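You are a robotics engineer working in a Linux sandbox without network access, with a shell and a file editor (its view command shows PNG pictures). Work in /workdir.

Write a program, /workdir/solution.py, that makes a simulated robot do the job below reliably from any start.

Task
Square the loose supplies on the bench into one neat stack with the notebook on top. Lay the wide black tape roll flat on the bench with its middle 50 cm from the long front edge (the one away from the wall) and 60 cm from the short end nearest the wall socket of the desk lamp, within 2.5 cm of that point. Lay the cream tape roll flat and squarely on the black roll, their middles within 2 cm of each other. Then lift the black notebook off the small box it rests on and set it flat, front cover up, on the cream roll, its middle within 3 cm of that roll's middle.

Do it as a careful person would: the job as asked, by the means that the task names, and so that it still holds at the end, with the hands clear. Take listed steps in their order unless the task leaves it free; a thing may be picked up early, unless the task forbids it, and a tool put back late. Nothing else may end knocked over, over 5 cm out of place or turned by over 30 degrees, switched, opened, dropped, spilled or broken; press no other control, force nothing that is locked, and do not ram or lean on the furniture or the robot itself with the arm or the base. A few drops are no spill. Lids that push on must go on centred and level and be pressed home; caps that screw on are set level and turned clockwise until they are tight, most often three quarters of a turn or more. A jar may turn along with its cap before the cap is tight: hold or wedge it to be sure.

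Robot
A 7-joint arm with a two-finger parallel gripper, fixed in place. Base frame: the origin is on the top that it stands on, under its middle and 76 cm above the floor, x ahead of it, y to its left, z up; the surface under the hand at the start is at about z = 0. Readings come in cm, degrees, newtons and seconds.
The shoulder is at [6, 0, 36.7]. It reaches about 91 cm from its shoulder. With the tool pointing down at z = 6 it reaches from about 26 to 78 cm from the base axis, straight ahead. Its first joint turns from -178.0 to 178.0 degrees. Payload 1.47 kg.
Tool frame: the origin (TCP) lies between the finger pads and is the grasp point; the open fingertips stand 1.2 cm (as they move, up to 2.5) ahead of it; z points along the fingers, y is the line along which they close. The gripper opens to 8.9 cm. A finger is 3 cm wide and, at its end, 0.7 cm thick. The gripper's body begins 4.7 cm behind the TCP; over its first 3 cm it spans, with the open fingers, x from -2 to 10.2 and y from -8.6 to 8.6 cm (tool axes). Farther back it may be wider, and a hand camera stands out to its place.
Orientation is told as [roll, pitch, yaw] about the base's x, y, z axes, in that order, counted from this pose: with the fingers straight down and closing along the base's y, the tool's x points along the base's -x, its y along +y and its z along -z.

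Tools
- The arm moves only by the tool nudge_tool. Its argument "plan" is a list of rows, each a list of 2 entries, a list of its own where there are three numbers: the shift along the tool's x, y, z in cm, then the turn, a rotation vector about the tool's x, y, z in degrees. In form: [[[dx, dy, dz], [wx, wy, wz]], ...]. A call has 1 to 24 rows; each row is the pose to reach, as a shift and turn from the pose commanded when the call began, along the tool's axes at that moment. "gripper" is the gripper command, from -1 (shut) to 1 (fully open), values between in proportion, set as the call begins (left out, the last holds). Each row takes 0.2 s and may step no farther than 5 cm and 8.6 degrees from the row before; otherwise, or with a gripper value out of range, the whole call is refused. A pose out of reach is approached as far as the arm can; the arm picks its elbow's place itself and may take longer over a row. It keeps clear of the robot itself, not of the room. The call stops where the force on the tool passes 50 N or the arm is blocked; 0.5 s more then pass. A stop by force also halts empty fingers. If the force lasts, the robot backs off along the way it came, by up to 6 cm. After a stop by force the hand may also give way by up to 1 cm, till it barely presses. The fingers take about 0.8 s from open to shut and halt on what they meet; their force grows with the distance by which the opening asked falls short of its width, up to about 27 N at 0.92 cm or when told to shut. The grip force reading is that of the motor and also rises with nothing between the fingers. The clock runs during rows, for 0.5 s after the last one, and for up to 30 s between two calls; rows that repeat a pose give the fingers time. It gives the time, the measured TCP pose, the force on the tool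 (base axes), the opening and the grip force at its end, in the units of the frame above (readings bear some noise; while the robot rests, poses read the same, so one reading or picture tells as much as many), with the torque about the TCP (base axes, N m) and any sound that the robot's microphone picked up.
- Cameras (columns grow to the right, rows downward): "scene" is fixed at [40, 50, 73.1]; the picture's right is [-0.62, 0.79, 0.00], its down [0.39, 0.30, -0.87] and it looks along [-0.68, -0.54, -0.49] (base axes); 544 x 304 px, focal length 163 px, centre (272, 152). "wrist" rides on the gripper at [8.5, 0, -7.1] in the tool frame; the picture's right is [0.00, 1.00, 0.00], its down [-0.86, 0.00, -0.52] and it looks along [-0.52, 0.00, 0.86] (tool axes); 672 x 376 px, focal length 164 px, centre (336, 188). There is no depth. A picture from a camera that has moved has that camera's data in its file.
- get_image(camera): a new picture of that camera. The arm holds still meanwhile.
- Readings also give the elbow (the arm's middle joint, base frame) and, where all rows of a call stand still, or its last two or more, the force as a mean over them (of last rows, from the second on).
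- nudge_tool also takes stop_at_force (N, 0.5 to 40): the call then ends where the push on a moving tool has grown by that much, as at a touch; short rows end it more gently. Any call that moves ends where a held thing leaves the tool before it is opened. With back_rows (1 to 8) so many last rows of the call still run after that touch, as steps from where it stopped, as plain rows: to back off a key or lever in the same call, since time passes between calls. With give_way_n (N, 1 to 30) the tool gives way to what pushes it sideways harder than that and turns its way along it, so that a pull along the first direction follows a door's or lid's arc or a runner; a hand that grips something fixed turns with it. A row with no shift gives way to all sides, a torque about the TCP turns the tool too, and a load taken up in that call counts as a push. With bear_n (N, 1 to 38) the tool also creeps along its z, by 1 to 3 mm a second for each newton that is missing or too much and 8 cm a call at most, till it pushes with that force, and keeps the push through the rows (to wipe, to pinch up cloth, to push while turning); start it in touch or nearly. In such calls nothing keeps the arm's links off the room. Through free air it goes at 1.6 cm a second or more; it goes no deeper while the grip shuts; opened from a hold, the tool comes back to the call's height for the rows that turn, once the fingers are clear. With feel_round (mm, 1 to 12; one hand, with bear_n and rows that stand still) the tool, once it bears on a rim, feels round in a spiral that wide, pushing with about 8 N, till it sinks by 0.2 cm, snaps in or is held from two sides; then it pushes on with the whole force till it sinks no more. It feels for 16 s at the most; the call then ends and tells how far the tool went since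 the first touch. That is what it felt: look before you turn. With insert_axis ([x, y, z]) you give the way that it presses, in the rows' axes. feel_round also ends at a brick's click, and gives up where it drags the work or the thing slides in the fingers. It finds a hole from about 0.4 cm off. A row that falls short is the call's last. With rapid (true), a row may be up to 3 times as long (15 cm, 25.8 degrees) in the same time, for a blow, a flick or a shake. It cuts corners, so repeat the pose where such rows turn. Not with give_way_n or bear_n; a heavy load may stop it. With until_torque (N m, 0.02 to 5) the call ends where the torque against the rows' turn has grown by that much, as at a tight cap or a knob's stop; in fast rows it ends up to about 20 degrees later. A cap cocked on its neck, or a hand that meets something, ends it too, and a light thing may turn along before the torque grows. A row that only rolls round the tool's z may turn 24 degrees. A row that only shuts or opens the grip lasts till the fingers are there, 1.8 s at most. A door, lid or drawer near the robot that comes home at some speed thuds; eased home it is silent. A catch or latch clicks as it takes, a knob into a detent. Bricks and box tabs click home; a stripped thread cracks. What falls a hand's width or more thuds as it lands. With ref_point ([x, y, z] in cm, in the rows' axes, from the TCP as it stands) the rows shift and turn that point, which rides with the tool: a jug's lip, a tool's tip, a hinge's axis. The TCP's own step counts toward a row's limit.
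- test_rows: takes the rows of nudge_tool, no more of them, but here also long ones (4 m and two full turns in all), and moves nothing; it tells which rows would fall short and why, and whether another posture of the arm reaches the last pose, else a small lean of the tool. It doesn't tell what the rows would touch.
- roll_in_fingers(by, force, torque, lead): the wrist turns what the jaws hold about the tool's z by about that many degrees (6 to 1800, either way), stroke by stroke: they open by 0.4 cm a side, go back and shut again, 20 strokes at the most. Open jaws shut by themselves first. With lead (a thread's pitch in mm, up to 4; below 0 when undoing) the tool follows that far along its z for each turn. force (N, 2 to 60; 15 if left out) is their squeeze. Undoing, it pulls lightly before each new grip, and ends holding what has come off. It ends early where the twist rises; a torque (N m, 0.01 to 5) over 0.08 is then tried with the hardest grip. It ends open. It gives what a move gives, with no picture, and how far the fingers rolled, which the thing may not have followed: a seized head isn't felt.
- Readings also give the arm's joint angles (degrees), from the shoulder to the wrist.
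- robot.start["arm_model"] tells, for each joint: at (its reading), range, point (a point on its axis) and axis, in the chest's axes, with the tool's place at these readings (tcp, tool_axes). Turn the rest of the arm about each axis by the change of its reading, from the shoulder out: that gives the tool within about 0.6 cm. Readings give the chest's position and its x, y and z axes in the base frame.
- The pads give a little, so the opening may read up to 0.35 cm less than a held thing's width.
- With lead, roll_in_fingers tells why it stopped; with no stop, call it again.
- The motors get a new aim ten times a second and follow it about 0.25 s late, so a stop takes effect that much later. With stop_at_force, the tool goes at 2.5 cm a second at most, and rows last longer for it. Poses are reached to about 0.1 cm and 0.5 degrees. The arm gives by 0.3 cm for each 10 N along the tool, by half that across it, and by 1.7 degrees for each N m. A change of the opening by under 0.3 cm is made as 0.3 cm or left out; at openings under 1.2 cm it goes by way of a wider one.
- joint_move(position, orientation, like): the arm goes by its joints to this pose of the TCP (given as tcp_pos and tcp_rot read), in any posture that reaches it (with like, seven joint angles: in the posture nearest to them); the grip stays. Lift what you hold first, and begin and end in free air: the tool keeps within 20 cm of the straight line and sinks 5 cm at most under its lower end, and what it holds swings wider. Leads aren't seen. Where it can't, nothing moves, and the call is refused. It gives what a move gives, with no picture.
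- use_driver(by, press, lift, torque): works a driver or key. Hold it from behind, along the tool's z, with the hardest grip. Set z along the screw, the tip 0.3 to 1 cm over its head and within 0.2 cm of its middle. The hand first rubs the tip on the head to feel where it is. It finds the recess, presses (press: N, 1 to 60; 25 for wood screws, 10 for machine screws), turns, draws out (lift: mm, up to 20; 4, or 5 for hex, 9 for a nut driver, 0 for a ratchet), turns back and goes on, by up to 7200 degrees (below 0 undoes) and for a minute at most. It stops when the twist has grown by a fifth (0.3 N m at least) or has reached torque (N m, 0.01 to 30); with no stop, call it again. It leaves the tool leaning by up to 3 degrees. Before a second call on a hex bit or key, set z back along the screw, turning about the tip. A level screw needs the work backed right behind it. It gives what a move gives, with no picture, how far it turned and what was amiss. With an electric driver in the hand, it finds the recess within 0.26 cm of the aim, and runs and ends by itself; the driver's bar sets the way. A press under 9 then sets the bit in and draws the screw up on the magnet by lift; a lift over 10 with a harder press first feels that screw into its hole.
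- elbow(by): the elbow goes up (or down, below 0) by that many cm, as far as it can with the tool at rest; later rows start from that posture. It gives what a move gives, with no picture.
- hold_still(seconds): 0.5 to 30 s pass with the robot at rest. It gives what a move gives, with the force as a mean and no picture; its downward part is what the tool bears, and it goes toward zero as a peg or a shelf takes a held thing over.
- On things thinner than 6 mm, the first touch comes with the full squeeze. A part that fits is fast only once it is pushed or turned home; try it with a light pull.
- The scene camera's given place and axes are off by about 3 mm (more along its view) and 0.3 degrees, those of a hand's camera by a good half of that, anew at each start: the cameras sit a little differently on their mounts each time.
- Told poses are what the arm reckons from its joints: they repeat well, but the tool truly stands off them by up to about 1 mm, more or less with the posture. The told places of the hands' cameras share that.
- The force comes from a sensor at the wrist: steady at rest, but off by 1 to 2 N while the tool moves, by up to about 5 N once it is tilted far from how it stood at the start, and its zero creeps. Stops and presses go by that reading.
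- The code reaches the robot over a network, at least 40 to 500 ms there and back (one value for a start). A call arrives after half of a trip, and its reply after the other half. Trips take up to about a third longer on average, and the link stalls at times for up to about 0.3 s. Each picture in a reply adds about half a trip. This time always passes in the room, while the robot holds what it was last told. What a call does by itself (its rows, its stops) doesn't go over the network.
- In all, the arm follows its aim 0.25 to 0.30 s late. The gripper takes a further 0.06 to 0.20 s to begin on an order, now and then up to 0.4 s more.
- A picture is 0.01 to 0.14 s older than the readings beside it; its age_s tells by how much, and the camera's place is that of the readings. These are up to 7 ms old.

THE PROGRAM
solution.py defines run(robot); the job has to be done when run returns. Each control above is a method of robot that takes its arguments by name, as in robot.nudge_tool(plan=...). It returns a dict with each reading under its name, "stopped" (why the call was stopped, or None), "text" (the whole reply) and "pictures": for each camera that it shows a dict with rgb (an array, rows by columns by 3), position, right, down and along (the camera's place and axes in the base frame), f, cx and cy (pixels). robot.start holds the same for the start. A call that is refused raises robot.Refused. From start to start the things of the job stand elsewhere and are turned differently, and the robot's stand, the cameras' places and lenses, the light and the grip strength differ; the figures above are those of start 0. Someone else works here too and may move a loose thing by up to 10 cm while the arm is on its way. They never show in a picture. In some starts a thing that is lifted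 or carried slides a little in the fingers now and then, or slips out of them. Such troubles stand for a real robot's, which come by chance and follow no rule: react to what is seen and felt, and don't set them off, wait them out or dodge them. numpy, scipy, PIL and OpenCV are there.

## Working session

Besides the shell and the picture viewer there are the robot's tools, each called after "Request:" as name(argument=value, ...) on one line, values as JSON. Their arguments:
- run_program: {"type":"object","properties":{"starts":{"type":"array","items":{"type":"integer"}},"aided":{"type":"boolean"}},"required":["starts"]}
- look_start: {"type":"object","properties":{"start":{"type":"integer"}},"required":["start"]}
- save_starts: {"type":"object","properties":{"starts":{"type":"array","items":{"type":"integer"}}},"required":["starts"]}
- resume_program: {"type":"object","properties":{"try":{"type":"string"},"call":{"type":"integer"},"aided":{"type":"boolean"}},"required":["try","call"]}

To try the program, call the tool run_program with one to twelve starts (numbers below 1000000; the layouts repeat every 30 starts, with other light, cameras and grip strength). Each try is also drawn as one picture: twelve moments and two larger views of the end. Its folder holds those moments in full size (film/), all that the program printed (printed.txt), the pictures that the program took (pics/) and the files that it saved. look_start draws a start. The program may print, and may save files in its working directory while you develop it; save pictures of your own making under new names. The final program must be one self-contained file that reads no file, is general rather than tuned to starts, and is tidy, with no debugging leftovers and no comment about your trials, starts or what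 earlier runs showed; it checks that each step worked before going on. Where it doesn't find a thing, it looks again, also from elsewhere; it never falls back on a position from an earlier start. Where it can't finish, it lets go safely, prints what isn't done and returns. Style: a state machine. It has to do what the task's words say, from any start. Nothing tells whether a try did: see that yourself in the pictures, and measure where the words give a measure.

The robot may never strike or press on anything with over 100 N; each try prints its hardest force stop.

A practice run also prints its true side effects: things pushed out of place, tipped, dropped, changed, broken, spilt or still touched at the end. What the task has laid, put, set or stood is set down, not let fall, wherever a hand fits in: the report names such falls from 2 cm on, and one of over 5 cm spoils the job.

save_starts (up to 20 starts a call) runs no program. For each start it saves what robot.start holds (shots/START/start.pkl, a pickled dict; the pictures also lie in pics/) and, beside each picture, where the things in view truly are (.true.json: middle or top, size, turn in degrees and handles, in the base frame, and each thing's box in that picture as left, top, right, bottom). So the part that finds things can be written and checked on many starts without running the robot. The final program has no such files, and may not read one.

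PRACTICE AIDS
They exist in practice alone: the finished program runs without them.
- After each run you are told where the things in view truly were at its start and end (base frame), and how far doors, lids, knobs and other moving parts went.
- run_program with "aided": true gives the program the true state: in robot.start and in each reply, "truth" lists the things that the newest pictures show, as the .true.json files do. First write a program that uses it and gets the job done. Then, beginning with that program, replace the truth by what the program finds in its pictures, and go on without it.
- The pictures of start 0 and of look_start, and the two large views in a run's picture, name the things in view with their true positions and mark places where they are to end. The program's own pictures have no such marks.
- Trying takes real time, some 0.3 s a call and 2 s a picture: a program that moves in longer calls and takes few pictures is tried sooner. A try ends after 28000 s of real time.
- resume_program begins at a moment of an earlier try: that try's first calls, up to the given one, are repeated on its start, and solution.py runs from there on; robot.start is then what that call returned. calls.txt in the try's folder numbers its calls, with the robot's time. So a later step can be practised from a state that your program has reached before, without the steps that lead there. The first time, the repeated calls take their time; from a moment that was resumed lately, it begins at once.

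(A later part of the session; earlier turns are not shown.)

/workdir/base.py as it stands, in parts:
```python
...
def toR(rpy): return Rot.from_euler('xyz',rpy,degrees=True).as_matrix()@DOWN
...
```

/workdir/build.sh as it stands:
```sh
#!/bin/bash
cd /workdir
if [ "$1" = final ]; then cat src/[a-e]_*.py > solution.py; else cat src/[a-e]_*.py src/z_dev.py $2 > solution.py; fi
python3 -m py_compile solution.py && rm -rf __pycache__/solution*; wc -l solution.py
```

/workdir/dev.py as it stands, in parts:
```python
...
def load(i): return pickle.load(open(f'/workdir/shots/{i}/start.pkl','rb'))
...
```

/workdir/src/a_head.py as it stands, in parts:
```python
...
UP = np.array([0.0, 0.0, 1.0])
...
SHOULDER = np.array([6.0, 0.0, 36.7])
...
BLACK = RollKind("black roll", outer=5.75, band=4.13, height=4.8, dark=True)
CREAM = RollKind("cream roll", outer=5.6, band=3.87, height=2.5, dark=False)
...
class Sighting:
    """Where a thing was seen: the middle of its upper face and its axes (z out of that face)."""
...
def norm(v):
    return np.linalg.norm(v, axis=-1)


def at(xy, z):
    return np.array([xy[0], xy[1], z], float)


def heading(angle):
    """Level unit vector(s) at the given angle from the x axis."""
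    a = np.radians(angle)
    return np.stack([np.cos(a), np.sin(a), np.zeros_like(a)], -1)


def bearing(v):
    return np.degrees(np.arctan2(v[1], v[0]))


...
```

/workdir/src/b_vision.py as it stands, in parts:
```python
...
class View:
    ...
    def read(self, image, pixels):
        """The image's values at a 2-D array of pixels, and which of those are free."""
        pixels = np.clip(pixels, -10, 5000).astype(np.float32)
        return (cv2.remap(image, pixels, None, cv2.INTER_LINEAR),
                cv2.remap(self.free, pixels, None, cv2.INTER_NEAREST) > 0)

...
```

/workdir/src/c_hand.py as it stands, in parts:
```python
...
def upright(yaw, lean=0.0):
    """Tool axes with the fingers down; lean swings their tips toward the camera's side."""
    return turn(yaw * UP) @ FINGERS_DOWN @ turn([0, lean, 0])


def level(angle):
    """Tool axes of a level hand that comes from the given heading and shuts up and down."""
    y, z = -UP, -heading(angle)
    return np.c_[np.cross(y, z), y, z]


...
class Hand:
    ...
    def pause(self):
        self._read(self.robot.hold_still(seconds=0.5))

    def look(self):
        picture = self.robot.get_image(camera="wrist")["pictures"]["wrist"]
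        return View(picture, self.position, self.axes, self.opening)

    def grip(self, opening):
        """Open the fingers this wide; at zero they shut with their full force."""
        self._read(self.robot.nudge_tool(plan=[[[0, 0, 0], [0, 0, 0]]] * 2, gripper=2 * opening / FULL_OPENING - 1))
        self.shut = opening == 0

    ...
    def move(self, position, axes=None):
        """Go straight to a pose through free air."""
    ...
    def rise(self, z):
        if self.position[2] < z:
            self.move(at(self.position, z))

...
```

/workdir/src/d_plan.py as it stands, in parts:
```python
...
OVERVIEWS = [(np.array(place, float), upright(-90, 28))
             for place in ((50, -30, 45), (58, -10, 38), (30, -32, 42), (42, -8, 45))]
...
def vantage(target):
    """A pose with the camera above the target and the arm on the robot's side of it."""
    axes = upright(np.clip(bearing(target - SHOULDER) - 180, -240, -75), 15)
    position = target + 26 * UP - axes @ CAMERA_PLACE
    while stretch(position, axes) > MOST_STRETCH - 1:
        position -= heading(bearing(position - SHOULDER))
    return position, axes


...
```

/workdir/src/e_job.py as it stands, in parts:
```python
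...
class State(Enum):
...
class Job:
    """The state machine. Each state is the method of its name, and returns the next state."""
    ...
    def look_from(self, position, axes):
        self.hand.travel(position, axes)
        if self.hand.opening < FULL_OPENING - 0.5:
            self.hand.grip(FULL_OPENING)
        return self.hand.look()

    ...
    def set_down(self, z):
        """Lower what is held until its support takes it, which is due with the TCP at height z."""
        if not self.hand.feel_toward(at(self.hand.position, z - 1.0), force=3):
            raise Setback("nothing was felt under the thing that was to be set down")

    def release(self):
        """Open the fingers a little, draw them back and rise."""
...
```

Request:
run_program(starts=[45,46,47,48,49,50,51,52,53,55,56,57], aided=true)

```text
start 45: the program ran to its end; ended at 193 s after 104 calls; force stops 0; side effects: none; picture: runs/010_start45/film.png
truly, at the start (base frame, cm): duct tape middle [59.1, -16.8, 2.4], turned -145.0 degrees; masking tape middle [65.0, -40.0, 1.3], turned -90.0 degrees; notebook middle [15.0, -30.0, 7.4], turned -90.0 degrees; cap middle [-2.0, -59.0, 12.9], turned 180.0 degrees; ballast pot middle [-3.0, -45.0, 4.3], turned 180.0 degrees; lab bottle middle [-2.0, -59.0, 6.8], turned 180.0 degrees; lab beaker middle [-13.5, -44.0, 4.8], turned -180.0 degrees; bench scale middle [-9.0, -24.0, 0.9], turned -180.0 degrees; dial middle [-18.0, -61.0, 4.8], turned to 0.0 degrees (shut 0.0, open 355.0)
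truly, at the end (base frame, cm): lab bench top [-5.0, -27.5, 0.0], turned -90.0 degrees; notebook middle [44.1, -34.8, 8.0], turned -34.0 degrees; lid middle [15.0, -30.0, 5.9], turned 0.0 degrees; spares box middle [15.0, -30.0, 3.0], turned 0.0 degrees
truly, parts that move: dial turns from 0 (shut) to 355 (open) degrees: 0 at the start, 0 to 0 on the way, 0 at the end
CARRY_ROLL: the black roll has slid in the fingers
The stack is made.
18 steps 192.0 s goal [44.96, -35.25]

start 46: the program ran to its end; ended at 173 s after 102 calls; force stops 0; side effects: none; picture: runs/010_start46/film.png
truly, at the start (base frame, cm): duct tape middle [61.2, -25.2, 2.4], turned -76.0 degrees; lab bench top [-5.0, -27.5, 0.0], turned -90.0 degrees; masking tape middle [65.0, -40.0, 1.3], turned -90.0 degrees; notebook middle [15.0, -30.0, 7.4], turned -90.0 degrees
truly, at the end (base frame, cm): lab bench top [-5.0, -27.5, 0.0], turned -90.0 degrees; notebook middle [43.7, -34.6, 8.0], turned -34.0 degrees; lid middle [15.0, -30.0, 5.9], turned 0.0 degrees; spares box middle [15.0, -30.0, 3.0], turned 0.0 degrees
The stack is made.
18 steps 172.8 s goal [44.07, -35.19]

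start 47: the program ran to its end; ended at 174 s after 102 calls; force stops 0; side effects: none; picture: runs/010_start47/film.png
truly, at the start (base frame, cm): duct tape middle [58.4, -7.6, 2.4], turned -124.0 degrees; lab bench top [-10.0, -27.5, 0.0], turned -90.0 degrees; masking tape middle [60.0, -40.0, 1.3], turned -90.0 degrees; notebook middle [10.0, -30.0, 7.4], turned -90.0 degrees
truly, at the end (base frame, cm): lab bench top [-10.0, -27.5, 0.0], turned -90.0 degrees; notebook middle [39.4, -34.8, 8.0], turned -34.0 degrees; lid middle [10.0, -30.1, 5.9], turned 1.0 degrees; spares box middle [10.0, -30.1, 3.0], turned 1.0 degrees
CARRY_ROLL: the black roll has slid in the fingers
The stack is made.
18 steps 173.4 s goal [39.82, -35.06]

start 48: the program ran to its end; ended at 194 s after 109 calls; force stops 0; side effects: none; picture: runs/010_start48/film.png
truly, at the start (base frame, cm): duct tape middle [53.2, -12.3, 2.4], turned 77.0 degrees; lab bench top [-10.0, -27.5, 0.0], turned -90.0 degrees; masking tape middle [60.0, -40.0, 1.3], turned -90.0 degrees; notebook middle [10.0, -30.0, 7.4], turned -90.0 degrees
truly, at the end (base frame, cm): lab bench top [-10.0, -27.5, 0.0], turned -90.0 degrees; notebook middle [39.4, -34.3, 8.0], turned -34.0 degrees; lid middle [10.0, -30.0, 5.9], turned 0.0 degrees; spares box middle [10.0, -30.0, 3.0], turned 0.0 degrees
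truly, parts that move: bench scale tare button slides from 0 (shut) to 2 (open) mm: -0 at the start, -0 to -0 on the way, -0 at the end
The stack is made.
19 steps 193.0 s goal [40.04, -34.82]

start 49: the program ran to its end; ended at 177 s after 104 calls; force stops 0; side effects: none; picture: runs/010_start49/film.png
truly, at the start (base frame, cm): duct tape middle [55.0, -20.0, 2.4], turned -90.0 degrees; lab bench top [-10.0, -27.5, 0.0], turned -90.0 degrees; masking tape middle [56.9, -39.0, 1.3], turned 85.0 degrees; notebook middle [10.0, -30.0, 7.4], turned -90.0 degrees
truly, at the end (base frame, cm): lab bench top [-10.0, -27.5, 0.0], turned -90.0 degrees; notebook middle [39.0, -34.6, 8.0], turned -34.0 degrees; lid middle [10.0, -30.0, 5.9], turned 0.0 degrees; spares box middle [10.0, -30.0, 3.0], turned 0.0 degrees
The stack is made.
18 steps 176.8 s goal [39.34, -34.9]

start 50: the program ran to its end; ended at 172 s after 106 calls; force stops 0; side effects: none; picture: runs/010_start50/film.png
truly, at the start (base frame, cm): duct tape middle [62.8, -17.1, 2.4], turned 43.0 degrees; lab bench top [-5.0, -27.5, 0.0], turned -90.0 degrees; masking tape middle [65.0, -40.0, 1.3], turned -90.0 degrees; notebook middle [15.0, -30.0, 7.4], turned -90.0 degrees
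truly, at the end (base frame, cm): lab bench top [-5.0, -27.5, 0.0], turned -90.0 degrees; notebook middle [44.9, -34.5, 8.0], turned -34.0 degrees; lid middle [15.0, -30.0, 5.9], turned 0.0 degrees; spares box middle [15.0, -30.0, 3.0], turned 0.0 degrees
The stack is made.
19 steps 171.9 s goal [45.36, -34.85]

start 51: the program ran to its end; ended at 178 s after 103 calls; force stops 0; side effects: none; picture: runs/010_start51/film.png
truly, at the start (base frame, cm): duct tape middle [68.4, -26.1, 2.4], turned -11.0 degrees; masking tape middle [70.0, -40.0, 1.3], turned -90.0 degrees; notebook middle [20.0, -30.0, 7.4], turned -90.0 degrees; spares box middle [20.0, -30.0, 3.0], turned 0.0 degrees
truly, at the end (base frame, cm): duct tape middle [49.5, -34.7, 2.4], turned -9.0 degrees; notebook middle [49.5, -34.5, 8.0], turned -34.0 degrees; lid middle [20.0, -30.0, 5.9], turned 0.0 degrees; spares box middle [20.0, -30.0, 3.0], turned 0.0 degrees
The stack is made.
18 steps 177.4 s goal [49.33, -34.78]

start 52: the program ran to its end; ended at 168 s after 105 calls; force stops 0; side effects: none; picture: runs/010_start52/film.png
truly, at the start (base frame, cm): duct tape middle [58.7, -12.8, 2.4], turned -142.0 degrees; lab bench top [-5.0, -27.5, 0.0], turned -90.0 degrees; masking tape middle [65.0, -40.0, 1.3], turned -90.0 degrees; notebook middle [15.0, -30.0, 7.4], turned -90.0 degrees
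truly, at the end (base frame, cm): lab bench top [-5.0, -27.5, 0.0], turned -90.0 degrees; notebook middle [44.1, -34.8, 8.0], turned -34.0 degrees; lid middle [15.0, -30.0, 5.9], turned 0.0 degrees; spares box middle [15.0, -30.0, 3.0], turned 0.0 degrees
truly, parts that move: bench scale tare button slides from 0 (shut) to 2 (open) mm: -0 at the start, -0 to -0 on the way, -0 at the end
The stack is made.
18 steps 167.4 s goal [44.89, -35.09]

start 53: the program ran to its end; ended at 184 s after 107 calls; force stops 0; side effects: none; picture: runs/010_start53/film.png
truly, at the start (base frame, cm): duct tape middle [62.8, -14.2, 2.4], turned -17.0 degrees; masking tape middle [65.0, -40.0, 1.3], turned -90.0 degrees; notebook middle [15.0, -30.0, 7.4], turned -90.0 degrees; spares box middle [15.0, -30.0, 3.0], turned 0.0 degrees
truly, at the end (base frame, cm): duct tape middle [45.1, -35.0, 2.4], turned -15.0 degrees; notebook middle [44.7, -35.0, 8.0], turned -34.0 degrees; lid middle [15.0, -30.0, 5.9], turned 0.0 degrees; spares box middle [15.0, -30.0, 3.0], turned 0.0 degrees
CARRY_ROLL: the black roll has slid in the fingers
The stack is made.
19 steps 183.3 s goal [45.24, -35.0]

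start 55: the program ran to its end; ended at 194 s after 104 calls; force stops 0; side effects: none; picture: runs/010_start55/film.png
truly, at the start (base frame, cm): duct tape middle [57.8, -13.8, 2.4], turned 17.0 degrees; lab bench top [-10.0, -27.5, 0.0], turned -90.0 degrees; masking tape middle [60.0, -40.0, 1.3], turned -90.0 degrees; notebook middle [10.0, -30.0, 7.4], turned -90.0 degrees
truly, at the end (base frame, cm): duct tape middle [40.0, -35.0, 2.4], turned 17.0 degrees; lab bench top [-10.0, -27.5, 0.0], turned -90.0 degrees; notebook middle [40.1, -35.2, 8.0], turned -33.0 degrees; lid middle [10.0, -30.0, 5.9], turned 0.0 degrees; spares box middle [10.0, -30.0, 3.0], turned 0.0 degrees
truly, parts that move: bench scale tare button slides from 0 (shut) to 2 (open) mm: -0 at the start, -0 to -0 on the way, -0 at the end
The stack is made.
18 steps 193.6 s goal [40.22, -35.05]

start 56: the program ran to its end; ended at 177 s after 104 calls; force stops 0; side effects: none; picture: runs/010_start56/film.png
truly, at the start (base frame, cm): duct tape middle [63.2, -22.7, 2.4], turned 28.0 degrees; lab bench top [-5.0, -27.5, 0.0], turned -90.0 degrees; masking tape middle [65.0, -40.0, 1.3], turned -90.0 degrees; notebook middle [15.0, -30.0, 7.4], turned -90.0 degrees; spares box middle [15.0, -30.0, 3.0], turned 0.0 degrees; ballast pot middle [-3.0, -45.0, 4.3], turned 180.0 degrees; cap middle [-2.0, -59.0, 12.9], turned 180.0 degrees; bench scale middle [-9.0, -24.0, 0.9], turned 180.0 degrees; lab beaker middle [-13.5, -44.0, 4.8], turned 180.0 degrees; lab bottle middle [-2.0, -59.0, 6.8], turned 180.0 degrees
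truly, at the end (base frame, cm): duct tape middle [44.6, -35.0, 2.4], turned 26.0 degrees; notebook middle [44.5, -34.9, 8.0], turned -34.0 degrees; lid middle [15.0, -30.0, 5.9], turned 0.0 degrees; spares box middle [15.0, -30.0, 3.0], turned 0.0 degrees
The stack is made.
18 steps 176.6 s goal [44.62, -35.05]

start 57: the program ran to its end; ended at 166 s after 104 calls; force stops 0; side effects: none; picture: runs/010_start57/film.png
truly, at the start (base frame, cm): duct tape middle [60.4, -11.1, 2.4], turned -10.0 degrees; lab bench top [-5.0, -27.5, 0.0], turned -90.0 degrees; masking tape middle [65.0, -40.0, 1.3], turned -90.0 degrees; notebook middle [15.0, -30.0, 7.4], turned -90.0 degrees
truly, at the end (base frame, cm): lab bench top [-5.0, -27.5, 0.0], turned -90.0 degrees; notebook middle [44.0, -34.6, 8.0], turned -34.0 degrees; lid middle [15.0, -30.0, 5.9], turned 0.0 degrees; spares box middle [15.0, -30.0, 3.0], turned 0.0 degrees
CARRY_ROLL: the black roll has slid in the fingers
The stack is made.
18 steps 166.2 s goal [44.88, -35.14]
```

```bash
cd /workdir; python3 judge.py 010; for s in 45 47 53 57; do grep -B7 -A4 '!!' runs/010_start$s/trace.txt | cut -c1-175; echo; done; grep -A16 -m1 PINCH_BOOK runs/010_start47/trace.txt | cut -c1-175
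```

```text
010_start45 OK  0.2 0.3 0.5 lid0.0 1
010_start46 OK  1.1 0.4 0.3 lid0.0 0
010_start47 OK  0.3 0.1 0.3 lid0.1 1
010_start48 OK  0.5 0.2 0.3 lid0.0 ductmoved5#4 0
010_start49 OK  0.8 0.1 0.3 lid0.0 0
010_start50 OK  0.4 0.1 0.3 lid0.0 ductmoved10#4 0
010_start51 OK  0.6 0.2 0.1 lid0.0 0
010_start52 OK  0.3 0.4 0.4 lid0.0 0
010_start53 OK  0.1 0.2 0.2 lid0.0 ductmoved9#4 1
010_start55 OK  0.0 0.1 0.4 lid0.0 0
010_start56 OK  0.4 0.2 0.1 lid0.0 0
010_start57 OK  0.5 0.3 0.4 lid0.0 1
  17 nudge {'stop_at_force': 5} 35.0 [55.1, -14.4, 3.6] [-0.0, 0.0, -120.0] F [0.3, -0.1, 0.2] T [0.02, 0.05, 0.01] w 5.0 q -6 39 -10 117 15 25 -87  
  18 nudge  36.9 [55.1, -14.5, 3.6] [0.0, 0.0, -120.0] F [-0.3, 0.3, 1.2] T [0.05, 0.08, 0.03] w 2.18 q -6 39 -10 117 15 25 -87  
CARRY_ROLL
  19 nudge  37.9 [55.0, -14.4, 5.2] [-0.0, 0.0, -120.0] F [-0.2, 0.4, -2.1] T [0.01, 0.05, 0.0] w 2.18 q -6 37 -10 117 14 27 -87  
  20 pic#5 B[59.0, -16.9, 4.1]y-146t0 C[65.0, -40.0, 1.3]y-90t0 N[15.0, -30.0, 7.4]y-90t0 L[15.0, -30.0, 5.9]y0t0
  21 nudge  41.6 [40.9, -32.9, 5.3] [-0.0, 0.0, -120.0] F [-0.4, 0.5, 0.2] T [0.02, -0.03, 0.02] w 2.04 q -30 33 -12 125 16 24 -115  
  22 pic#6 B[44.8, -35.1, 2.4]y-165t0 C[65.0, -40.0, 1.3]y-90t0 N[15.0, -30.0, 7.4]y-90t0 L[15.0, -30.0, 5.9]y0t0
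  !! Setback('the black roll has slid in the fingers')
LET_GO
  23 hold_  43.4 [40.9, -32.9, 5.4] [-0.0, 0.0, -120.0] F [0.3, -0.3, 0.4] T [0.01, 0.1, 0.02] w 2.04 q -30 33 -12 125 16 24 -115  
  24 nudge {'stop_at_force': 3} 44.6 [40.9, -32.9, 5.4] [0.0, 0.0, -120.0] F [0.1, -0.5, 0.4] T [-0.06, -0.03, 0.0] w 2.04 q -30 33 -12 125 16 24 -115 stopped in row 1: the fo
  25 nudge {'stop_at_force': 3} 45.8 [40.9, -32.9, 5.4] [-0.0, 0.0, -120.0] F [-0.1, -0.1, -1.5] T [0.02, 0.04, -0.01] w 2.04 q -30 33 -12 125 16 24 -115 stopped in row 1: the

  15 nudge {'stop_at_force': 5} 27.6 [54.2, -5.1, 3.5] [0.0, -0.0, -120.0] F [-0.1, 0.1, -0.1] T [-0.02, -0.02, 0.0] w 5.0 q 2 36 -7 123 11 21 -74  
  16 nudge  29.1 [54.2, -5.1, 3.6] [0.0, -0.0, -120.0] F [-0.7, -0.3, -0.1] T [0.08, -0.11, -0.01] w 2.21 q 2 36 -7 123 11 21 -74  
CARRY_ROLL
  17 nudge  30.1 [54.2, -5.1, 5.4] [-0.0, -0.0, -120.0] F [-0.2, -0.1, -2.6] T [0.07, 0.07, 0.0] w 2.21 q 3 33 -8 124 10 24 -73  
  18 pic#5 B[58.3, -7.4, 4.2]y-123t0 C[60.0, -40.0, 1.3]y-90t0 N[10.0, -30.0, 7.4]y-90t0
  19 nudge  34.5 [35.7, -32.8, 5.3] [0.0, 0.0, -120.0] F [0.0, 0.1, 0.6] T [-0.15, 0.14, 0.0] w 2.04 q -38 28 -8 133 13 19 -117  
  20 pic#6 B[39.7, -35.1, 2.4]y-135t0 C[60.0, -40.0, 1.3]y-90t0 N[10.0, -30.0, 7.4]y-90t0 L[10.0, -30.0, 5.9]y0t0
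  !! Setback('the black roll has slid in the fingers')
LET_GO
  21 hold_  35.9 [35.8, -32.8, 5.3] [0.0, 0.0, -120.0] F [0.1, 0.2, 0.2] T [-0.03, 0.06, 0.02] w 2.04 q -38 28 -8 133 13 19 -117  
  22 nudge {'stop_at_force': 3} 36.9 [35.8, -32.7, 5.3] [0.0, 0.0, -120.0] F [-0.4, 0.2, 1.4] T [-0.04, 0.14, 0.02] w 2.04 q -38 28 -8 133 13 19 -117 stopped in row 1: the for
  23 nudge {'stop_at_force': 3} 37.8 [35.8, -32.8, 5.3] [0.0, 0.0, -120.0] F [-0.2, -0.3, -0.1] T [0.11, -0.06, -0.02] w 2.04 q -38 29 -8 133 13 19 -117 stopped in row 1: the 

  21 nudge {'stop_at_force': 5} 35.3 [67.2, -10.5, 3.6] [-0.0, -0.0, -120.0] F [0.4, -0.1, 0.3] T [0.0, 0.07, 0.0] w 5.0 q -4 54 -7 86 9 40 -75  
  22 nudge  36.8 [67.2, -10.5, 3.6] [0.0, -0.0, -120.0] F [0.1, 0.1, 0.5] T [0.06, 0.1, 0.01] w 2.12 q -4 54 -7 87 9 40 -75  
CARRY_ROLL
  23 nudge  38.5 [67.2, -10.5, 5.4] [-0.0, -0.0, -120.0] F [0.5, 0.1, -2.2] T [0.04, 0.16, 0.0] w 2.12 q -4 52 -7 87 9 42 -75  
  24 pic#6 B[71.1, -12.9, 4.0]y-19t0 C[65.0, -40.0, 1.3]y-90t0 N[15.0, -30.0, 7.4]y-90t0
  25 nudge  43.2 [41.1, -32.6, 5.3] [0.0, -0.0, -120.0] F [-0.1, 0.1, -0.6] T [0.01, 0.01, -0.03] w 2.05 q -34 33 -8 125 11 22 -111  
  26 pic#7 B[45.1, -34.9, 2.4]y-15t0 C[65.0, -40.0, 1.3]y-90t0 N[15.0, -30.0, 7.4]y-90t0 L[15.0, -30.0, 5.9]y0t0
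  !! Setback('the black roll has slid in the fingers')
LET_GO
  27 hold_  44.7 [41.2, -32.7, 5.3] [0.0, -0.0, -120.0] F [0.6, -0.3, -0.3] T [-0.01, 0.13, 0.02] w 2.05 q -34 33 -8 125 11 22 -111  
  28 nudge {'stop_at_force': 3} 45.8 [41.1, -32.7, 5.3] [0.0, -0.0, -120.0] F [-0.5, 0.7, 0.7] T [-0.11, -0.02, 0.0] w 2.05 q -34 33 -8 125 11 22 -111 stopped in row 1: the fo
  29 nudge {'stop_at_force': 3} 46.9 [41.1, -32.7, 5.3] [0.0, -0.0, -120.0] F [-0.5, 0.1, 1.6] T [-0.14, 0.15, -0.04] w 2.05 q -34 33 -8 125 11 22 -111 stopped in row 1: the f

  16 nudge {'stop_at_force': 5} 24.4 [56.4, -8.9, 3.6] [-0.0, -0.0, -120.0] F [0.3, -0.5, 0.8] T [0.08, 0.04, 0.01] w 4.99 q -1 39 -8 117 12 25 -79  
  17 nudge  26.0 [56.4, -8.9, 3.6] [-0.0, -0.0, -120.0] F [-0.5, -0.2, 2.5] T [-0.01, 0.13, 0.0] w 2.12 q -1 39 -8 117 12 25 -79  
CARRY_ROLL
  18 nudge  27.1 [56.4, -8.8, 5.4] [0.0, -0.0, -120.0] F [0.3, -0.3, -1.7] T [0.1, 0.11, 0.01] w 2.12 q 0 36 -9 118 11 27 -78  
  19 pic#5 B[60.3, -11.0, 4.1]y-10t0 C[65.0, -40.0, 1.3]y-90t0 N[15.0, -30.0, 7.4]y-90t0
  20 nudge  30.9 [40.6, -32.7, 5.3] [0.0, -0.0, -120.0] F [-0.1, -0.2, 1.6] T [0.17, 0.11, 0.03] w 2.05 q -33 32 -9 126 13 22 -113  
  21 pic#6 B[44.4, -34.9, 2.4]y-15t0 C[65.0, -40.0, 1.3]y-90t0 N[15.0, -30.0, 7.4]y-90t0 L[15.0, -30.0, 5.9]y0t0
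  !! Setback('the black roll has slid in the fingers')
LET_GO
  22 hold_  32.1 [40.6, -32.7, 5.3] [0.0, -0.0, -120.0] F [-0.2, 0.3, 1.4] T [0.16, 0.04, 0.05] w 2.05 q -33 32 -9 126 13 22 -113  
  23 nudge {'stop_at_force': 3} 33.0 [40.6, -32.7, 5.3] [0.0, 0.0, -120.0] F [-0.2, -0.3, 1.0] T [0.24, 0.08, 0.03] w 2.05 q -33 32 -9 126 13 22 -113 stopped in row 1: the for
  24 nudge {'stop_at_force': 3} 34.0 [40.6, -32.8, 5.3] [0.0, -0.0, -120.0] F [0.8, -0.8, 1.0] T [0.06, 0.15, 0.01] w 2.05 q -33 32 -9 126 13 22 -113 stopped in row 1: the for

PINCH_BOOK
  56 nudge  84.3 [7.1, -24.8, 28.0] [0.0, 15.0, 120.0] F [-0.5, 0.4, -0.3] T [-0.08, -0.08, 0.01] w 8.88 q -50 -76 -42 169 -41 69 2  
  57 nudge  88.8 [38.0, -20.1, 34.1] [0.0, 0.0, -90.0] F [-0.3, 0.1, -0.1] T [-0.03, -0.04, 0.0] w 8.88 q 40 -41 -59 131 -35 77 -92  
  58 nudge  92.3 [38.0, -20.0, 34.0] [-90.0, 0.0, -30.0] F [1.5, 2.2, -1.6] T [-0.2, 0.13, -0.03] w 8.88 q 60 33 -61 127 -47 91 -134  
  59 nudge  94.0 [25.6, -23.4, 21.4] [-90.0, -0.0, -66.0] F [2.4, 1.2, -1.1] T [-0.07, 0.15, 0.01] w 8.88 q 33 54 -50 122 -20 90 -131  
  60 nudge  95.0 [25.5, -23.3, 21.5] [-90.0, -0.0, -66.0] F [2.5, 1.6, -0.8] T [-0.05, 0.13, 0.04] w 8.88 q 34 53 -50 123 -20 90 -131  
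  61 pic#15 B[39.7, -35.1, 2.4]y-135t0 C[39.6, -34.9, 6.1]y-90t0 N[10.0, -30.0, 7.4]y-90t0
     find_book  ([9.68, -30.19, 7.87], 'yaw', -0.1, 'tilt', 0.0, 'q', 0.92)
  62 nudge  97.2 [25.5, -23.3, 21.5] [-90.0, -0.0, -66.0] F [2.4, 1.2, -0.8] T [-0.05, 0.13, 0.01] w 3.0 q 33 53 -50 123 -20 90 -131  
  63 nudge  98.7 [25.4, -23.3, 10.4] [-90.0, -0.0, -66.0] F [2.2, 1.1, -0.9] T [-0.06, 0.14, 0.02] w 3.0 q 26 69 -40 114 -12 84 -126  
  64 nudge {'stop_at_force': 5} 100.6 [25.5, -23.4, 7.6] [-90.0, -0.0, -66.0] F [2.2, 1.1, -1.0] T [-0.07, 0.17, 0.01] w 3.0 q 23 73 -38 110 -11 84 -125  
  65 nudge {'stop_at_force': 2.5} 103.2 [21.1, -25.3, 7.4] [-90.0, -0.0, -66.0] F [2.3, 1.1, -1.0] T [-0.06, 0.15, 0.01] w 3.0 q 23 72 -39 118 -12 76 -124  
  66 nudge  104.7 [21.0, -25.2, 7.4] [-90.0, -0.0, -66.0] F [2.1, 1.1, 0.7] T [-0.02, 0.2, -0.01] w 1.32 q 23 72 -39 118 -12 76 -124  
DRAW_BOOK
  67 nudge  105.6 [21.1, -25.2, 8.1] [-89.0, -0.0, -66.0] F [2.2, 1.2, -3.9] T [0.1, -0.21, 0.01] w 1.28 q 24 70 -39 119 -12 75 -125  
  68 nudge  106.9 [23.7, -24.1, 8.2] [-89.0, -0.0, -66.0] F [2.3, 1.4, -3.8] T [0.08, -0.18, 0.04] w 1.28 q 24 71 -39 114 -11 80 -126  
  69 nudge {'stop_at_force': 3} 108.3 [23.7, -24.0, 7.4] [-90.0, 0.0, -66.0] F [2.1, 2.2, -1.3] T [0.03, 0.08, -0.12] w 1.28 q 24 73 -38 113 -11 81 -125 stopped in row 1: the 
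```

```bash
cd /workdir; python3 - <<'EOF'
s=open('src/d_plan.py').read()
s=s.replace('''    """A pose with the camera above the target and the arm on the robot's side of it."""
    axes = upright(np.clip(bearing(target - SHOULDER) - 180, -240, -75), 15)
''','''    """A pose with the camera above the target, and the arm on the robot's side of it unless that is cramped."""
    away = (target - SHOULDER)[:2]
    axes = upright(np.clip(bearing(away) - (180 if norm(away) > 40 else 60), -240, -75), 15)
''')
open('src/d_plan.py','w').write(s)
EOF
cat > src/x_nb.py <<'EOF'

def _cr(self): 
    self.steps_done=2; self.rolls[CREAM]=Sighting(at(self.goal,7.3)); return State.CHECK_BOOK
Job.check_rolls=_cr
def _cb(self):
    hand=self.hand;p,a=hand.position,hand.axes
    hand.rise(10.4);hand.look()
    for i in range(2):
        hand.move(at(p,10.4)+[10,3,0],level(50));hand.look()
        hand.move(at(p,10.4),a);hand.look()
    self.set_down(p[2]);self.release();self.look_from(*vantage(self.book.top));return State.DONE
Job.carry_book=_cb
def _lg(self):
    self.hand.pause();self.hand.look();self.hand.pause();self.hand.rise(25);self.hand.look();return State.DONE
Job.let_go=_lg
EOF
./build.sh dev src/x_nb.py
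```

```text
1079 solution.py
```

Request:
run_program(starts=[45,47,53,57,12,1], aided=true)

```text
start 45: the program ran to its end; ended at 45 s after 23 calls; force stops 0; side effects: none; picture: runs/011_start45/film.png
truly, at the start (base frame, cm): duct tape middle [59.1, -16.8, 2.4], turned -145.0 degrees; masking tape middle [65.0, -40.0, 1.3], turned -90.0 degrees; notebook middle [15.0, -30.0, 7.4], turned -90.0 degrees; cap middle [-2.0, -59.0, 12.9], turned 180.0 degrees; ballast pot middle [-3.0, -45.0, 4.3], turned 180.0 degrees; lab bottle middle [-2.0, -59.0, 6.8], turned 180.0 degrees; lab beaker middle [-13.5, -44.0, 4.8], turned -180.0 degrees; bench scale middle [-9.0, -24.0, 0.9], turned -180.0 degrees; dial middle [-18.0, -61.0, 4.8], turned to 0.0 degrees (shut 0.0, open 355.0)
truly, at the end (base frame, cm): duct tape middle [59.0, -16.7, 2.4], turned -145.0 degrees; lab bench top [-5.0, -27.5, 0.0], turned -90.0 degrees; masking tape middle [65.0, -40.0, 1.3], turned -90.0 degrees; notebook middle [15.0, -30.0, 7.4], turned -90.0 degrees; spares box middle [15.0, -30.0, 3.0], turned 0.0 degrees
truly, parts that move: dial turns from 0 (shut) to 355 (open) degrees: 0 at the start, 0 to 0 on the way, 0 at the end; bench scale tare button slides from 0 (shut) to 2 (open) mm: -0 at the start, -0 to -0 on the way, -0 at the end
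PINCH_BOOK: the hand met something on its way down to the notebook
The stack is made.
5 steps 44.5 s goal [44.88, -35.18]

start 47: the program ran to its end; ended at 116 s after 65 calls; force stops 0; side effects: none; picture: runs/011_start47/film.png
truly, at the start (base frame, cm): duct tape middle [58.4, -7.6, 2.4], turned -124.0 degrees; lab bench top [-10.0, -27.5, 0.0], turned -90.0 degrees; masking tape middle [60.0, -40.0, 1.3], turned -90.0 degrees; notebook middle [10.0, -30.0, 7.4], turned -90.0 degrees
truly, at the end (base frame, cm): duct tape middle [61.1, -6.2, 2.4], turned -124.0 degrees; lab bench top [-10.0, -27.5, 0.0], turned -90.0 degrees; masking tape middle [60.0, -40.0, 1.3], turned -90.0 degrees; notebook middle [12.7, -28.9, 7.4], turned -90.0 degrees; ballast pot middle [-8.0, -45.0, 4.3], turned 180.0 degrees; bench scale middle [-14.0, -24.0, 0.9], turned 180.0 degrees; lab beaker middle [-18.5, -44.0, 4.8], turned 180.0 degrees; lab bottle middle [-7.0, -59.0, 6.8], turned 180.0 degrees; bench scale tare button middle [-19.5, -15.4, 1.9], slid to -0.0 (shut 0.0, open 0.2)
truly, parts that move: bench scale tare button slides from 0 (shut) to 2 (open) mm: -0 at the start, -0 to -0 on the way, -0 at the end; dial turns from 0 (shut) to 355 (open) degrees: 0 at the start, 0 to 0 on the way, 0 at the end
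The stack is made.
8 steps 115.7 s goal [39.85, -35.07]

start 53: the program ran to its end; ended at 52 s after 31 calls; force stops 0; side effects: none; picture: runs/011_start53/film.png
truly, at the start (base frame, cm): duct tape middle [62.8, -14.2, 2.4], turned -17.0 degrees; masking tape middle [65.0, -40.0, 1.3], turned -90.0 degrees; notebook middle [15.0, -30.0, 7.4], turned -90.0 degrees; spares box middle [15.0, -30.0, 3.0], turned 0.0 degrees
truly, at the end (base frame, cm): duct tape middle [63.4, -14.1, 2.4], turned -19.0 degrees; masking tape middle [65.0, -40.0, 1.3], turned -90.0 degrees; notebook middle [17.6, -28.8, 7.4], turned -90.0 degrees; spares box middle [15.0, -30.0, 3.0], turned 0.0 degrees
truly, parts that move: bench scale tare button slides from 0 (shut) to 2 (open) mm: -0 at the start, -0 to -0 on the way, -0 at the end; dial turns from 0 (shut) to 355 (open) degrees: 0 at the start, 0 to 0 on the way, 0 at the end
DRAW_BOOK: the hand did not get to its aim (stopped in row 2: the arm was blocked; the commanded pose is now the measured one)
The stack is made.
6 steps 51.6 s goal [45.13, -34.97]

start 57: the program ran to its end; ended at 32 s after 23 calls; force stops 0; side effects: none; picture: runs/011_start57/film.png
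truly, at the start (base frame, cm): duct tape middle [60.4, -11.1, 2.4], turned -10.0 degrees; lab bench top [-5.0, -27.5, 0.0], turned -90.0 degrees; masking tape middle [65.0, -40.0, 1.3], turned -90.0 degrees; notebook middle [15.0, -30.0, 7.4], turned -90.0 degrees
truly, at the end (base frame, cm): duct tape middle [60.6, -11.3, 2.4], turned -11.0 degrees; lab bench top [-5.0, -27.5, 0.0], turned -90.0 degrees; masking tape middle [65.0, -40.0, 1.3], turned -90.0 degrees; notebook middle [15.0, -30.0, 7.4], turned -90.0 degrees; spares box middle [15.0, -30.0, 3.0], turned 0.0 degrees
truly, parts that move: bench scale tare button slides from 0 (shut) to 2 (open) mm: -0 at the start, -0 to -0 on the way, -0 at the end; dial turns from 0 (shut) to 355 (open) degrees: 0 at the start, 0 to 0 on the way, 0 at the end
PINCH_BOOK: the hand met something on its way down to the notebook
The stack is made.
5 steps 31.8 s goal [44.87, -35.17]

start 12: the program ran to its end; ended at 118 s after 64 calls; force stops 0; side effects: none; picture: runs/011_start12/film.png
truly, at the start (base frame, cm): duct tape middle [65.0, -20.0, 2.4], turned -90.0 degrees; lab bench top [0.0, -27.5, 0.0], turned -90.0 degrees; masking tape middle [66.7, -47.8, 1.3], turned -5.0 degrees; notebook middle [20.0, -30.0, 7.4], turned -90.0 degrees
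truly, at the end (base frame, cm): duct tape middle [65.0, -20.0, 2.4], turned -90.0 degrees; lab bench top [0.0, -27.5, 0.0], turned -90.0 degrees; masking tape middle [66.7, -47.8, 1.3], turned -5.0 degrees; notebook middle [22.6, -29.1, 7.4], turned -89.0 degrees; lid middle [20.0, -30.0, 5.9], turned 0.0 degrees; ballast pot middle [2.0, -45.0, 4.3], turned 180.0 degrees; bench scale middle [-4.0, -24.0, 0.9], turned 180.0 degrees; lab bottle middle [3.0, -59.0, 6.8], turned 180.0 degrees; bench scale tare button middle [-9.5, -15.4, 1.9], slid to -0.0 (shut 0.0, open 0.2)
truly, parts that move: bench scale tare button slides from 0 (shut) to 2 (open) mm: -0 at the start, -0 to -0 on the way, -0 at the end; dial turns from 0 (shut) to 355 (open) degrees: 0 at the start, 0 to 0 on the way, 0 at the end
The stack is made.
8 steps 117.2 s goal [49.99, -34.49]

start 1: the program ran to its end; ended at 122 s after 64 calls; force stops 0; side effects: none; picture: runs/011_start1/film.png
truly, at the start (base frame, cm): duct tape middle [48.3, -25.7, 2.4], turned -96.0 degrees; lab bench top [-15.0, -27.5, 0.0], turned -90.0 degrees; masking tape middle [55.0, -40.0, 1.3], turned -90.0 degrees; notebook middle [5.0, -30.0, 7.4], turned -90.0 degrees; ballast pot middle [-13.0, -45.0, 4.3], turned 180.0 degrees; cap middle [-12.0, -59.0, 12.9], turned 180.0 degrees
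truly, at the end (base frame, cm): duct tape middle [48.3, -25.7, 2.4], turned -96.0 degrees; lab bench top [-15.0, -27.5, 0.0], turned -90.0 degrees; masking tape middle [55.0, -40.0, 1.3], turned -90.0 degrees; notebook middle [7.2, -29.3, 7.4], turned -89.0 degrees; ballast pot middle [-13.0, -45.0, 4.3], turned 180.0 degrees; cap middle [-12.0, -59.0, 12.9], turned 180.0 degrees; bench scale middle [-19.0, -24.0, 0.9], turned 180.0 degrees; lab beaker middle [-23.5, -44.0, 4.8], turned 180.0 degrees; lab bottle middle [-12.0, -59.0, 6.8], turned 180.0 degrees; bench scale tare button middle [-24.5, -15.4, 1.9], slid to -0.0 (shut 0.0, open 0.2)
truly, parts that move: bench scale tare button slides from 0 (shut) to 2 (open) mm: -0 at the start, -0 to -0 on the way, -0 at the end; dial turns from 0 (shut) to 355 (open) degrees: 0 at the start, 0 to 0 on the way, 0 at the end
The stack is made.
8 steps 121.7 s goal [35.16, -34.89]
```

```bash
cd /workdir; for s in 47 12 1; do grep -E 'pic#|^[A-Z]' runs/011_start$s/trace.txt | sed -E 's/B\[[^]]*\]y[-0-9]*t[0-9]* //; s/C\[[^]]*\]y[-0-9]*t[0-9]* //;s/L\[.*//' | tail -12 | tr '\n' ' '; echo; done; python3 - <<'EOF'
import json,glob,numpy as np
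# slides of held things over all aided runs: offset of thing in tool frame between consecutive held pictures
from base import toR
for d in sorted(glob.glob('runs/0[01][089]_start*')):
    L=json.load(open(d+'/log.json'));out=[]
    for j,e in enumerate(L):
        if e['tag']=='CARRY_ROLL':
            for t in e['truth']:
                if t['name'] in('duct tape','masking tape') and np.linalg.norm(np.subtract(t['centre'],e['tcp']))<7:
                    o=toR(e['rot']).T@np.subtract(t['centre'],e['tcp']);nom=1.2 if t['name'][0]=='d' else 1.55
                    if abs(o[2]-nom)>.5 or abs(o[0])>.5 or t['tilt']>2: out.append(f"{t['name'][0]}#{j}{np.round(o,1)}t{t['tilt']}")
    if out: print(d[5:],*out[:5])
EOF
```

```text
DRAW_BOOK CHECK_BOOK   33 pic#4 N[12.7, -28.9, 7.4]y-90t0 PINCH_BOOK   38 pic#5 N[12.7, -28.9, 7.4]y-90t0 CARRY_BOOK   45 pic#6 N[12.7, -28.8, 10.2]y-90t1    47 pic#7 N[25.1, -29.2, 10.3]y-64t0    49 pic#8 N[12.7, -28.9, 10.3]y-90t1    51 pic#9 N[25.0, -29.2, 10.3]y-65t1    53 pic#10 N[12.6, -28.9, 10.3]y-90t1    65 pic#11 N[12.7, -28.9, 7.4]y-90t0 
DRAW_BOOK CHECK_BOOK   33 pic#4 N[22.6, -28.9, 7.4]y-90t0 PINCH_BOOK   38 pic#5 N[22.6, -28.9, 7.4]y-90t0 CARRY_BOOK   45 pic#6 N[22.6, -28.9, 10.4]y-90t1    47 pic#7 N[35.3, -29.6, 10.3]y-63t1    49 pic#8 N[22.7, -29.2, 10.2]y-89t1    51 pic#9 N[35.3, -29.6, 10.4]y-62t1    53 pic#10 N[22.6, -29.1, 10.1]y-89t1    64 pic#11 N[22.6, -29.1, 7.4]y-89t0 
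DRAW_BOOK CHECK_BOOK   32 pic#4 N[7.6, -28.9, 7.4]y-90t0 PINCH_BOOK   37 pic#5 N[7.6, -28.9, 7.4]y-90t0 CARRY_BOOK   44 pic#6 N[7.6, -29.0, 10.3]y-90t1    46 pic#7 N[20.0, -29.4, 10.3]y-64t1    48 pic#8 N[7.6, -29.0, 10.3]y-90t1    50 pic#9 N[20.1, -29.5, 10.4]y-64t1    52 pic#10 N[7.2, -29.3, 10.3]y-89t1    64 pic#11 N[7.2, -29.3, 7.4]y-89t0 
008_start1 d#5[0.  4.7 3.1]t0
008_start12 d#5[0.  4.5 3.1]t0
009_start35 m#13[-0.4 -4.4  2.1]t0 m#14[-0.4 -4.5  2.1]t0 m#15[-0.3 -4.4  2.1]t0
009_start41 d#7[-0.   4.6  1.7]t1
010_start45 d#6[0.  4.5 2.9]t0
010_start47 d#6[-0.   4.6  2.9]t0
010_start53 d#7[0.  4.5 2.9]t0
010_start57 d#6[0.  4.4 2.9]t0
```

```bash
cd /workdir; cat > src/x_drop.py <<'EOF'

_lay=Job.lay_roll
def _drop(self):
    if self.errand.kind is BLACK: return _lay(self)
    hand=self.hand;rng=np.random.default_rng()
    u=heading(bearing(self.refuge[0]-hand.position)+rng.uniform(-40,40));d=rng.uniform(5.8,9.5);print('d',d)
    hand.move(hand.position+d*u);hand.grip(3.2);hand.pause();self.release()
    t=self.errand.top
    for tgt in (t,t+8*u-2.5*UP,t+[5,8,0]): self.look_from(*vantage(tgt))
    for o in OVERVIEWS[:2]: self.look_from(*o)
    return State.DONE
Job.lay_roll=_drop
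EOF
./build.sh dev src/x_drop.py
```

```text
1076 solution.py
```

Request:
run_program(starts=[60,61,62,63,64,65,66,67], aided=true)

```text
start 60: the program ran to its end; ended at 92 s after 63 calls; force stops 0; side effects: label tape doesn't lie flat; picture: runs/012_start60/film.png
truly, at the start (base frame, cm): duct tape middle [56.2, -23.1, 2.4], turned 88.0 degrees; lab bench top [-10.0, -27.5, 0.0], turned -90.0 degrees; masking tape middle [60.0, -40.0, 1.3], turned -90.0 degrees; notebook middle [10.0, -30.0, 7.4], turned -90.0 degrees
truly, at the end (base frame, cm): duct tape middle [40.1, -34.6, 2.4], turned 90.0 degrees; lab bench top [-10.0, -27.5, 0.0], turned -90.0 degrees; masking tape middle [45.8, -37.9, 4.6], turned -95.0 degrees; notebook middle [10.0, -30.0, 7.4], turned -90.0 degrees
d 7.4976197161999565
The stack is made.
9 steps 91.5 s goal [40.37, -34.52]

start 61: the program ran to its end; ended at 91 s after 61 calls; force stops 0; side effects: label tape doesn't lie flat; picture: runs/012_start61/film.png
truly, at the start (base frame, cm): duct tape middle [48.3, -25.7, 2.4], turned -96.0 degrees; lab bench top [-15.0, -27.5, 0.0], turned -90.0 degrees; masking tape middle [55.0, -40.0, 1.3], turned -90.0 degrees; notebook middle [5.0, -30.0, 7.4], turned -90.0 degrees
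truly, at the end (base frame, cm): duct tape middle [34.8, -34.9, 2.4], turned -96.0 degrees; lab bench top [-15.0, -27.5, 0.0], turned -90.0 degrees; masking tape middle [42.2, -37.2, 4.2], turned -94.0 degrees; notebook middle [5.0, -30.0, 7.4], turned -90.0 degrees; cube bin middle [78.0, -26.0, 6.3], turned 180.0 degrees; cube middle [75.0, -26.0, 2.0], turned -91.0 degrees
d 6.14749606449918
The stack is made.
9 steps 90.6 s goal [35.02, -34.88]

start 62: the program ran to its end; ended at 508 s after 378 calls; force stops 0; side effects: none; picture: runs/012_start62/film.png
truly, at the start (base frame, cm): duct tape middle [55.3, -12.3, 2.4], turned 169.0 degrees; lab bench top [-10.0, -27.5, 0.0], turned -90.0 degrees; masking tape middle [60.0, -40.0, 1.3], turned -90.0 degrees; notebook middle [10.0, -30.0, 7.4], turned -90.0 degrees; cube bin middle [83.0, -26.0, 6.3], turned 180.0 degrees
truly, at the end (base frame, cm): duct tape middle [40.6, -34.7, 2.4], turned 175.0 degrees; lab bench top [-10.0, -27.5, 0.0], turned -90.0 degrees; masking tape middle [60.0, -40.0, 1.3], turned -90.0 degrees; notebook middle [10.0, -30.0, 7.4], turned -90.0 degrees; spares box middle [10.0, -30.0, 3.0], turned 0.0 degrees
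CARRY_ROLL: the black roll has slid in the fingers
GRASP_ROLL: the cream roll is no longer where it was
GRASP_ROLL: the cream roll is no longer where it was
GRASP_ROLL: the cream roll is no longer where it was
GRASP_ROLL: the cream roll is no longer where it was
GRASP_ROLL: the cream roll is no longer where it was
GRASP_ROLL: the cream roll is no longer where it was
GRASP_ROLL: the cream roll is no longer where it was
GRASP_ROLL: the cream roll is no longer where it was
GRASP_ROLL: the cream roll is no longer where it was
GRASP_ROLL: the cream roll is no longer where it was
GRASP_ROLL: the cream roll is no longer where it was
GRASP_ROLL: the cream roll is no longer where it was
GRASP_ROLL: the cream roll is no longer where it was
GRASP_ROLL: the cream roll is no longer where it was
GRASP_ROLL: the cream roll is no longer where it was
GRASP_ROLL: the cream roll is no longer where it was
GRASP_ROLL: the cream roll is no longer where it was
GRASP_ROLL: the cream roll is no longer where it was
GRASP_ROLL: the cream roll is no longer where it was
GRASP_ROLL: the cream roll is no longer where it was
GRASP_ROLL: the cream roll is no longer where it was
GRASP_ROLL: the cream roll is no longer where it was
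GRASP_ROLL: the cream roll is no longer where it was
GRASP_ROLL: the cream roll is no longer where it was
GRASP_ROLL: the cream roll is no longer where it was
GRASP_ROLL: the cream roll is no longer where it was
GRASP_ROLL: the cream roll is no longer where it was
GRASP_ROLL: the cream roll is no longer where it was
Not done: the cream roll on the black roll; the notebook on the cream roll. Last trouble: the cream roll is no longer where it was.
91 steps 508.3 s goal [40.47, -34.77]

start 63: the program ran to its end; ended at 94 s after 63 calls; force stops 0; side effects: label tape doesn't lie flat; masking tape was let fall 2 cm into its place; picture: runs/012_start63/film.png
truly, at the start (base frame, cm): duct tape middle [59.9, -26.1, 2.4], turned -87.0 degrees; lab bench top [-5.0, -27.5, 0.0], turned -90.0 degrees; masking tape middle [65.0, -40.0, 1.3], turned -90.0 degrees; notebook middle [15.0, -30.0, 7.4], turned -90.0 degrees
truly, at the end (base frame, cm): duct tape middle [44.2, -35.1, 2.4], turned -86.0 degrees; lab bench top [-5.0, -27.5, 0.0], turned -90.0 degrees; masking tape middle [51.8, -32.9, 4.2], turned -78.0 degrees; notebook middle [15.0, -30.0, 7.4], turned -90.0 degrees
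truly, parts that move: desk lamp switch slides from 0 (shut) to 2 (open) mm: -0 at the start, -0 to -0 on the way, -0 at the end
d 9.072097163853126
The stack is made.
9 steps 93.9 s goal [44.21, -35.03]

start 64: the program ran to its end; ended at 105 s after 62 calls; force stops 0; side effects: label tape doesn't lie flat; picture: runs/012_start64/film.png
truly, at the start (base frame, cm): duct tape middle [67.6, -18.2, 2.4], turned -63.0 degrees; masking tape middle [70.0, -40.0, 1.3], turned -90.0 degrees; notebook middle [20.0, -30.0, 7.4], turned -90.0 degrees; ballast pot middle [2.0, -45.0, 4.3], turned 180.0 degrees; cap middle [3.0, -59.0, 12.9], turned 180.0 degrees; lab bottle middle [3.0, -59.0, 6.8], turned 180.0 degrees; bench scale middle [-4.0, -24.0, 0.9], turned 180.0 degrees; lab beaker middle [-8.5, -44.0, 4.8], turned 180.0 degrees
truly, at the end (base frame, cm): duct tape middle [48.7, -34.7, 2.4], turned -62.0 degrees; lab bench top [0.0, -27.5, 0.0], turned -90.0 degrees; masking tape middle [54.3, -40.1, 4.2], turned -95.0 degrees; notebook middle [20.0, -30.0, 7.4], turned -90.0 degrees
d 8.187744635917056
The stack is made.
9 steps 104.4 s goal [48.85, -35.03]

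start 65: the program ran to its end; ended at 117 s after 67 calls; force stops 0; side effects: label tape doesn't lie flat; picture: runs/012_start65/film.png
truly, at the start (base frame, cm): duct tape middle [61.2, -16.8, 2.4], turned -10.0 degrees; lab bench top [-5.0, -27.5, 0.0], turned -90.0 degrees; masking tape middle [65.0, -40.0, 1.3], turned -90.0 degrees; notebook middle [15.0, -30.0, 7.4], turned -90.0 degrees; ballast pot middle [-3.0, -45.0, 4.3], turned 180.0 degrees; cap middle [-2.0, -59.0, 12.9], turned 180.0 degrees; bench scale middle [-9.0, -24.0, 0.9], turned 180.0 degrees; lab bottle middle [-2.0, -59.0, 6.8], turned 180.0 degrees; lab beaker middle [-13.5, -44.0, 4.8], turned 180.0 degrees
truly, at the end (base frame, cm): duct tape middle [45.0, -34.6, 2.4], turned -6.0 degrees; lab bench top [-5.0, -27.5, 0.0], turned -90.0 degrees; masking tape middle [51.6, -30.9, 4.3], turned -75.0 degrees; notebook middle [15.0, -30.0, 7.4], turned -90.0 degrees
d 7.736890691196057
The stack is made.
10 steps 116.5 s goal [44.93, -34.9]

start 66: the program ran to its end; ended at 119 s after 78 calls; force stops 0; side effects: label tape doesn't lie flat; picture: runs/012_start66/film.png
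truly, at the start (base frame, cm): duct tape middle [59.3, -7.9, 2.4], turned 83.0 degrees; lab bench top [-5.0, -27.5, 0.0], turned -90.0 degrees; masking tape middle [65.0, -40.0, 1.3], turned -90.0 degrees; notebook middle [15.0, -30.0, 7.4], turned -90.0 degrees; ballast pot middle [-3.0, -45.0, 4.3], turned 180.0 degrees
truly, at the end (base frame, cm): duct tape middle [44.7, -35.1, 2.4], turned 85.0 degrees; lab bench top [-5.0, -27.5, 0.0], turned -90.0 degrees; masking tape middle [51.4, -31.7, 4.3], turned -75.0 degrees; notebook middle [15.0, -30.0, 7.4], turned -90.0 degrees
truly, parts that move: desk lamp switch slides from 0 (shut) to 2 (open) mm: -0 at the start, -0 to -0 on the way, -0 at the end
GRASP_ROLL: the fingers met something on their way down to the cream roll
d 6.381987204690966
The stack is made.
12 steps 118.7 s goal [44.97, -35.22]

start 67: the program ran to its end; ended at 84 s after 64 calls; force stops 0; side effects: label tape doesn't lie flat; picture: runs/012_start67/film.png
truly, at the start (base frame, cm): duct tape middle [61.1, -23.9, 2.4], turned -29.0 degrees; masking tape middle [65.0, -40.0, 1.3], turned -90.0 degrees; notebook middle [15.0, -30.0, 7.4], turned -90.0 degrees
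truly, at the end (base frame, cm): duct tape middle [45.0, -35.3, 2.4], turned -29.0 degrees; masking tape middle [50.9, -41.3, 4.1], turned -96.0 degrees; notebook middle [15.0, -30.0, 7.4], turned -90.0 degrees
d 7.054048942218934
The stack is made.
9 steps 83.6 s goal [45.24, -35.41]
```

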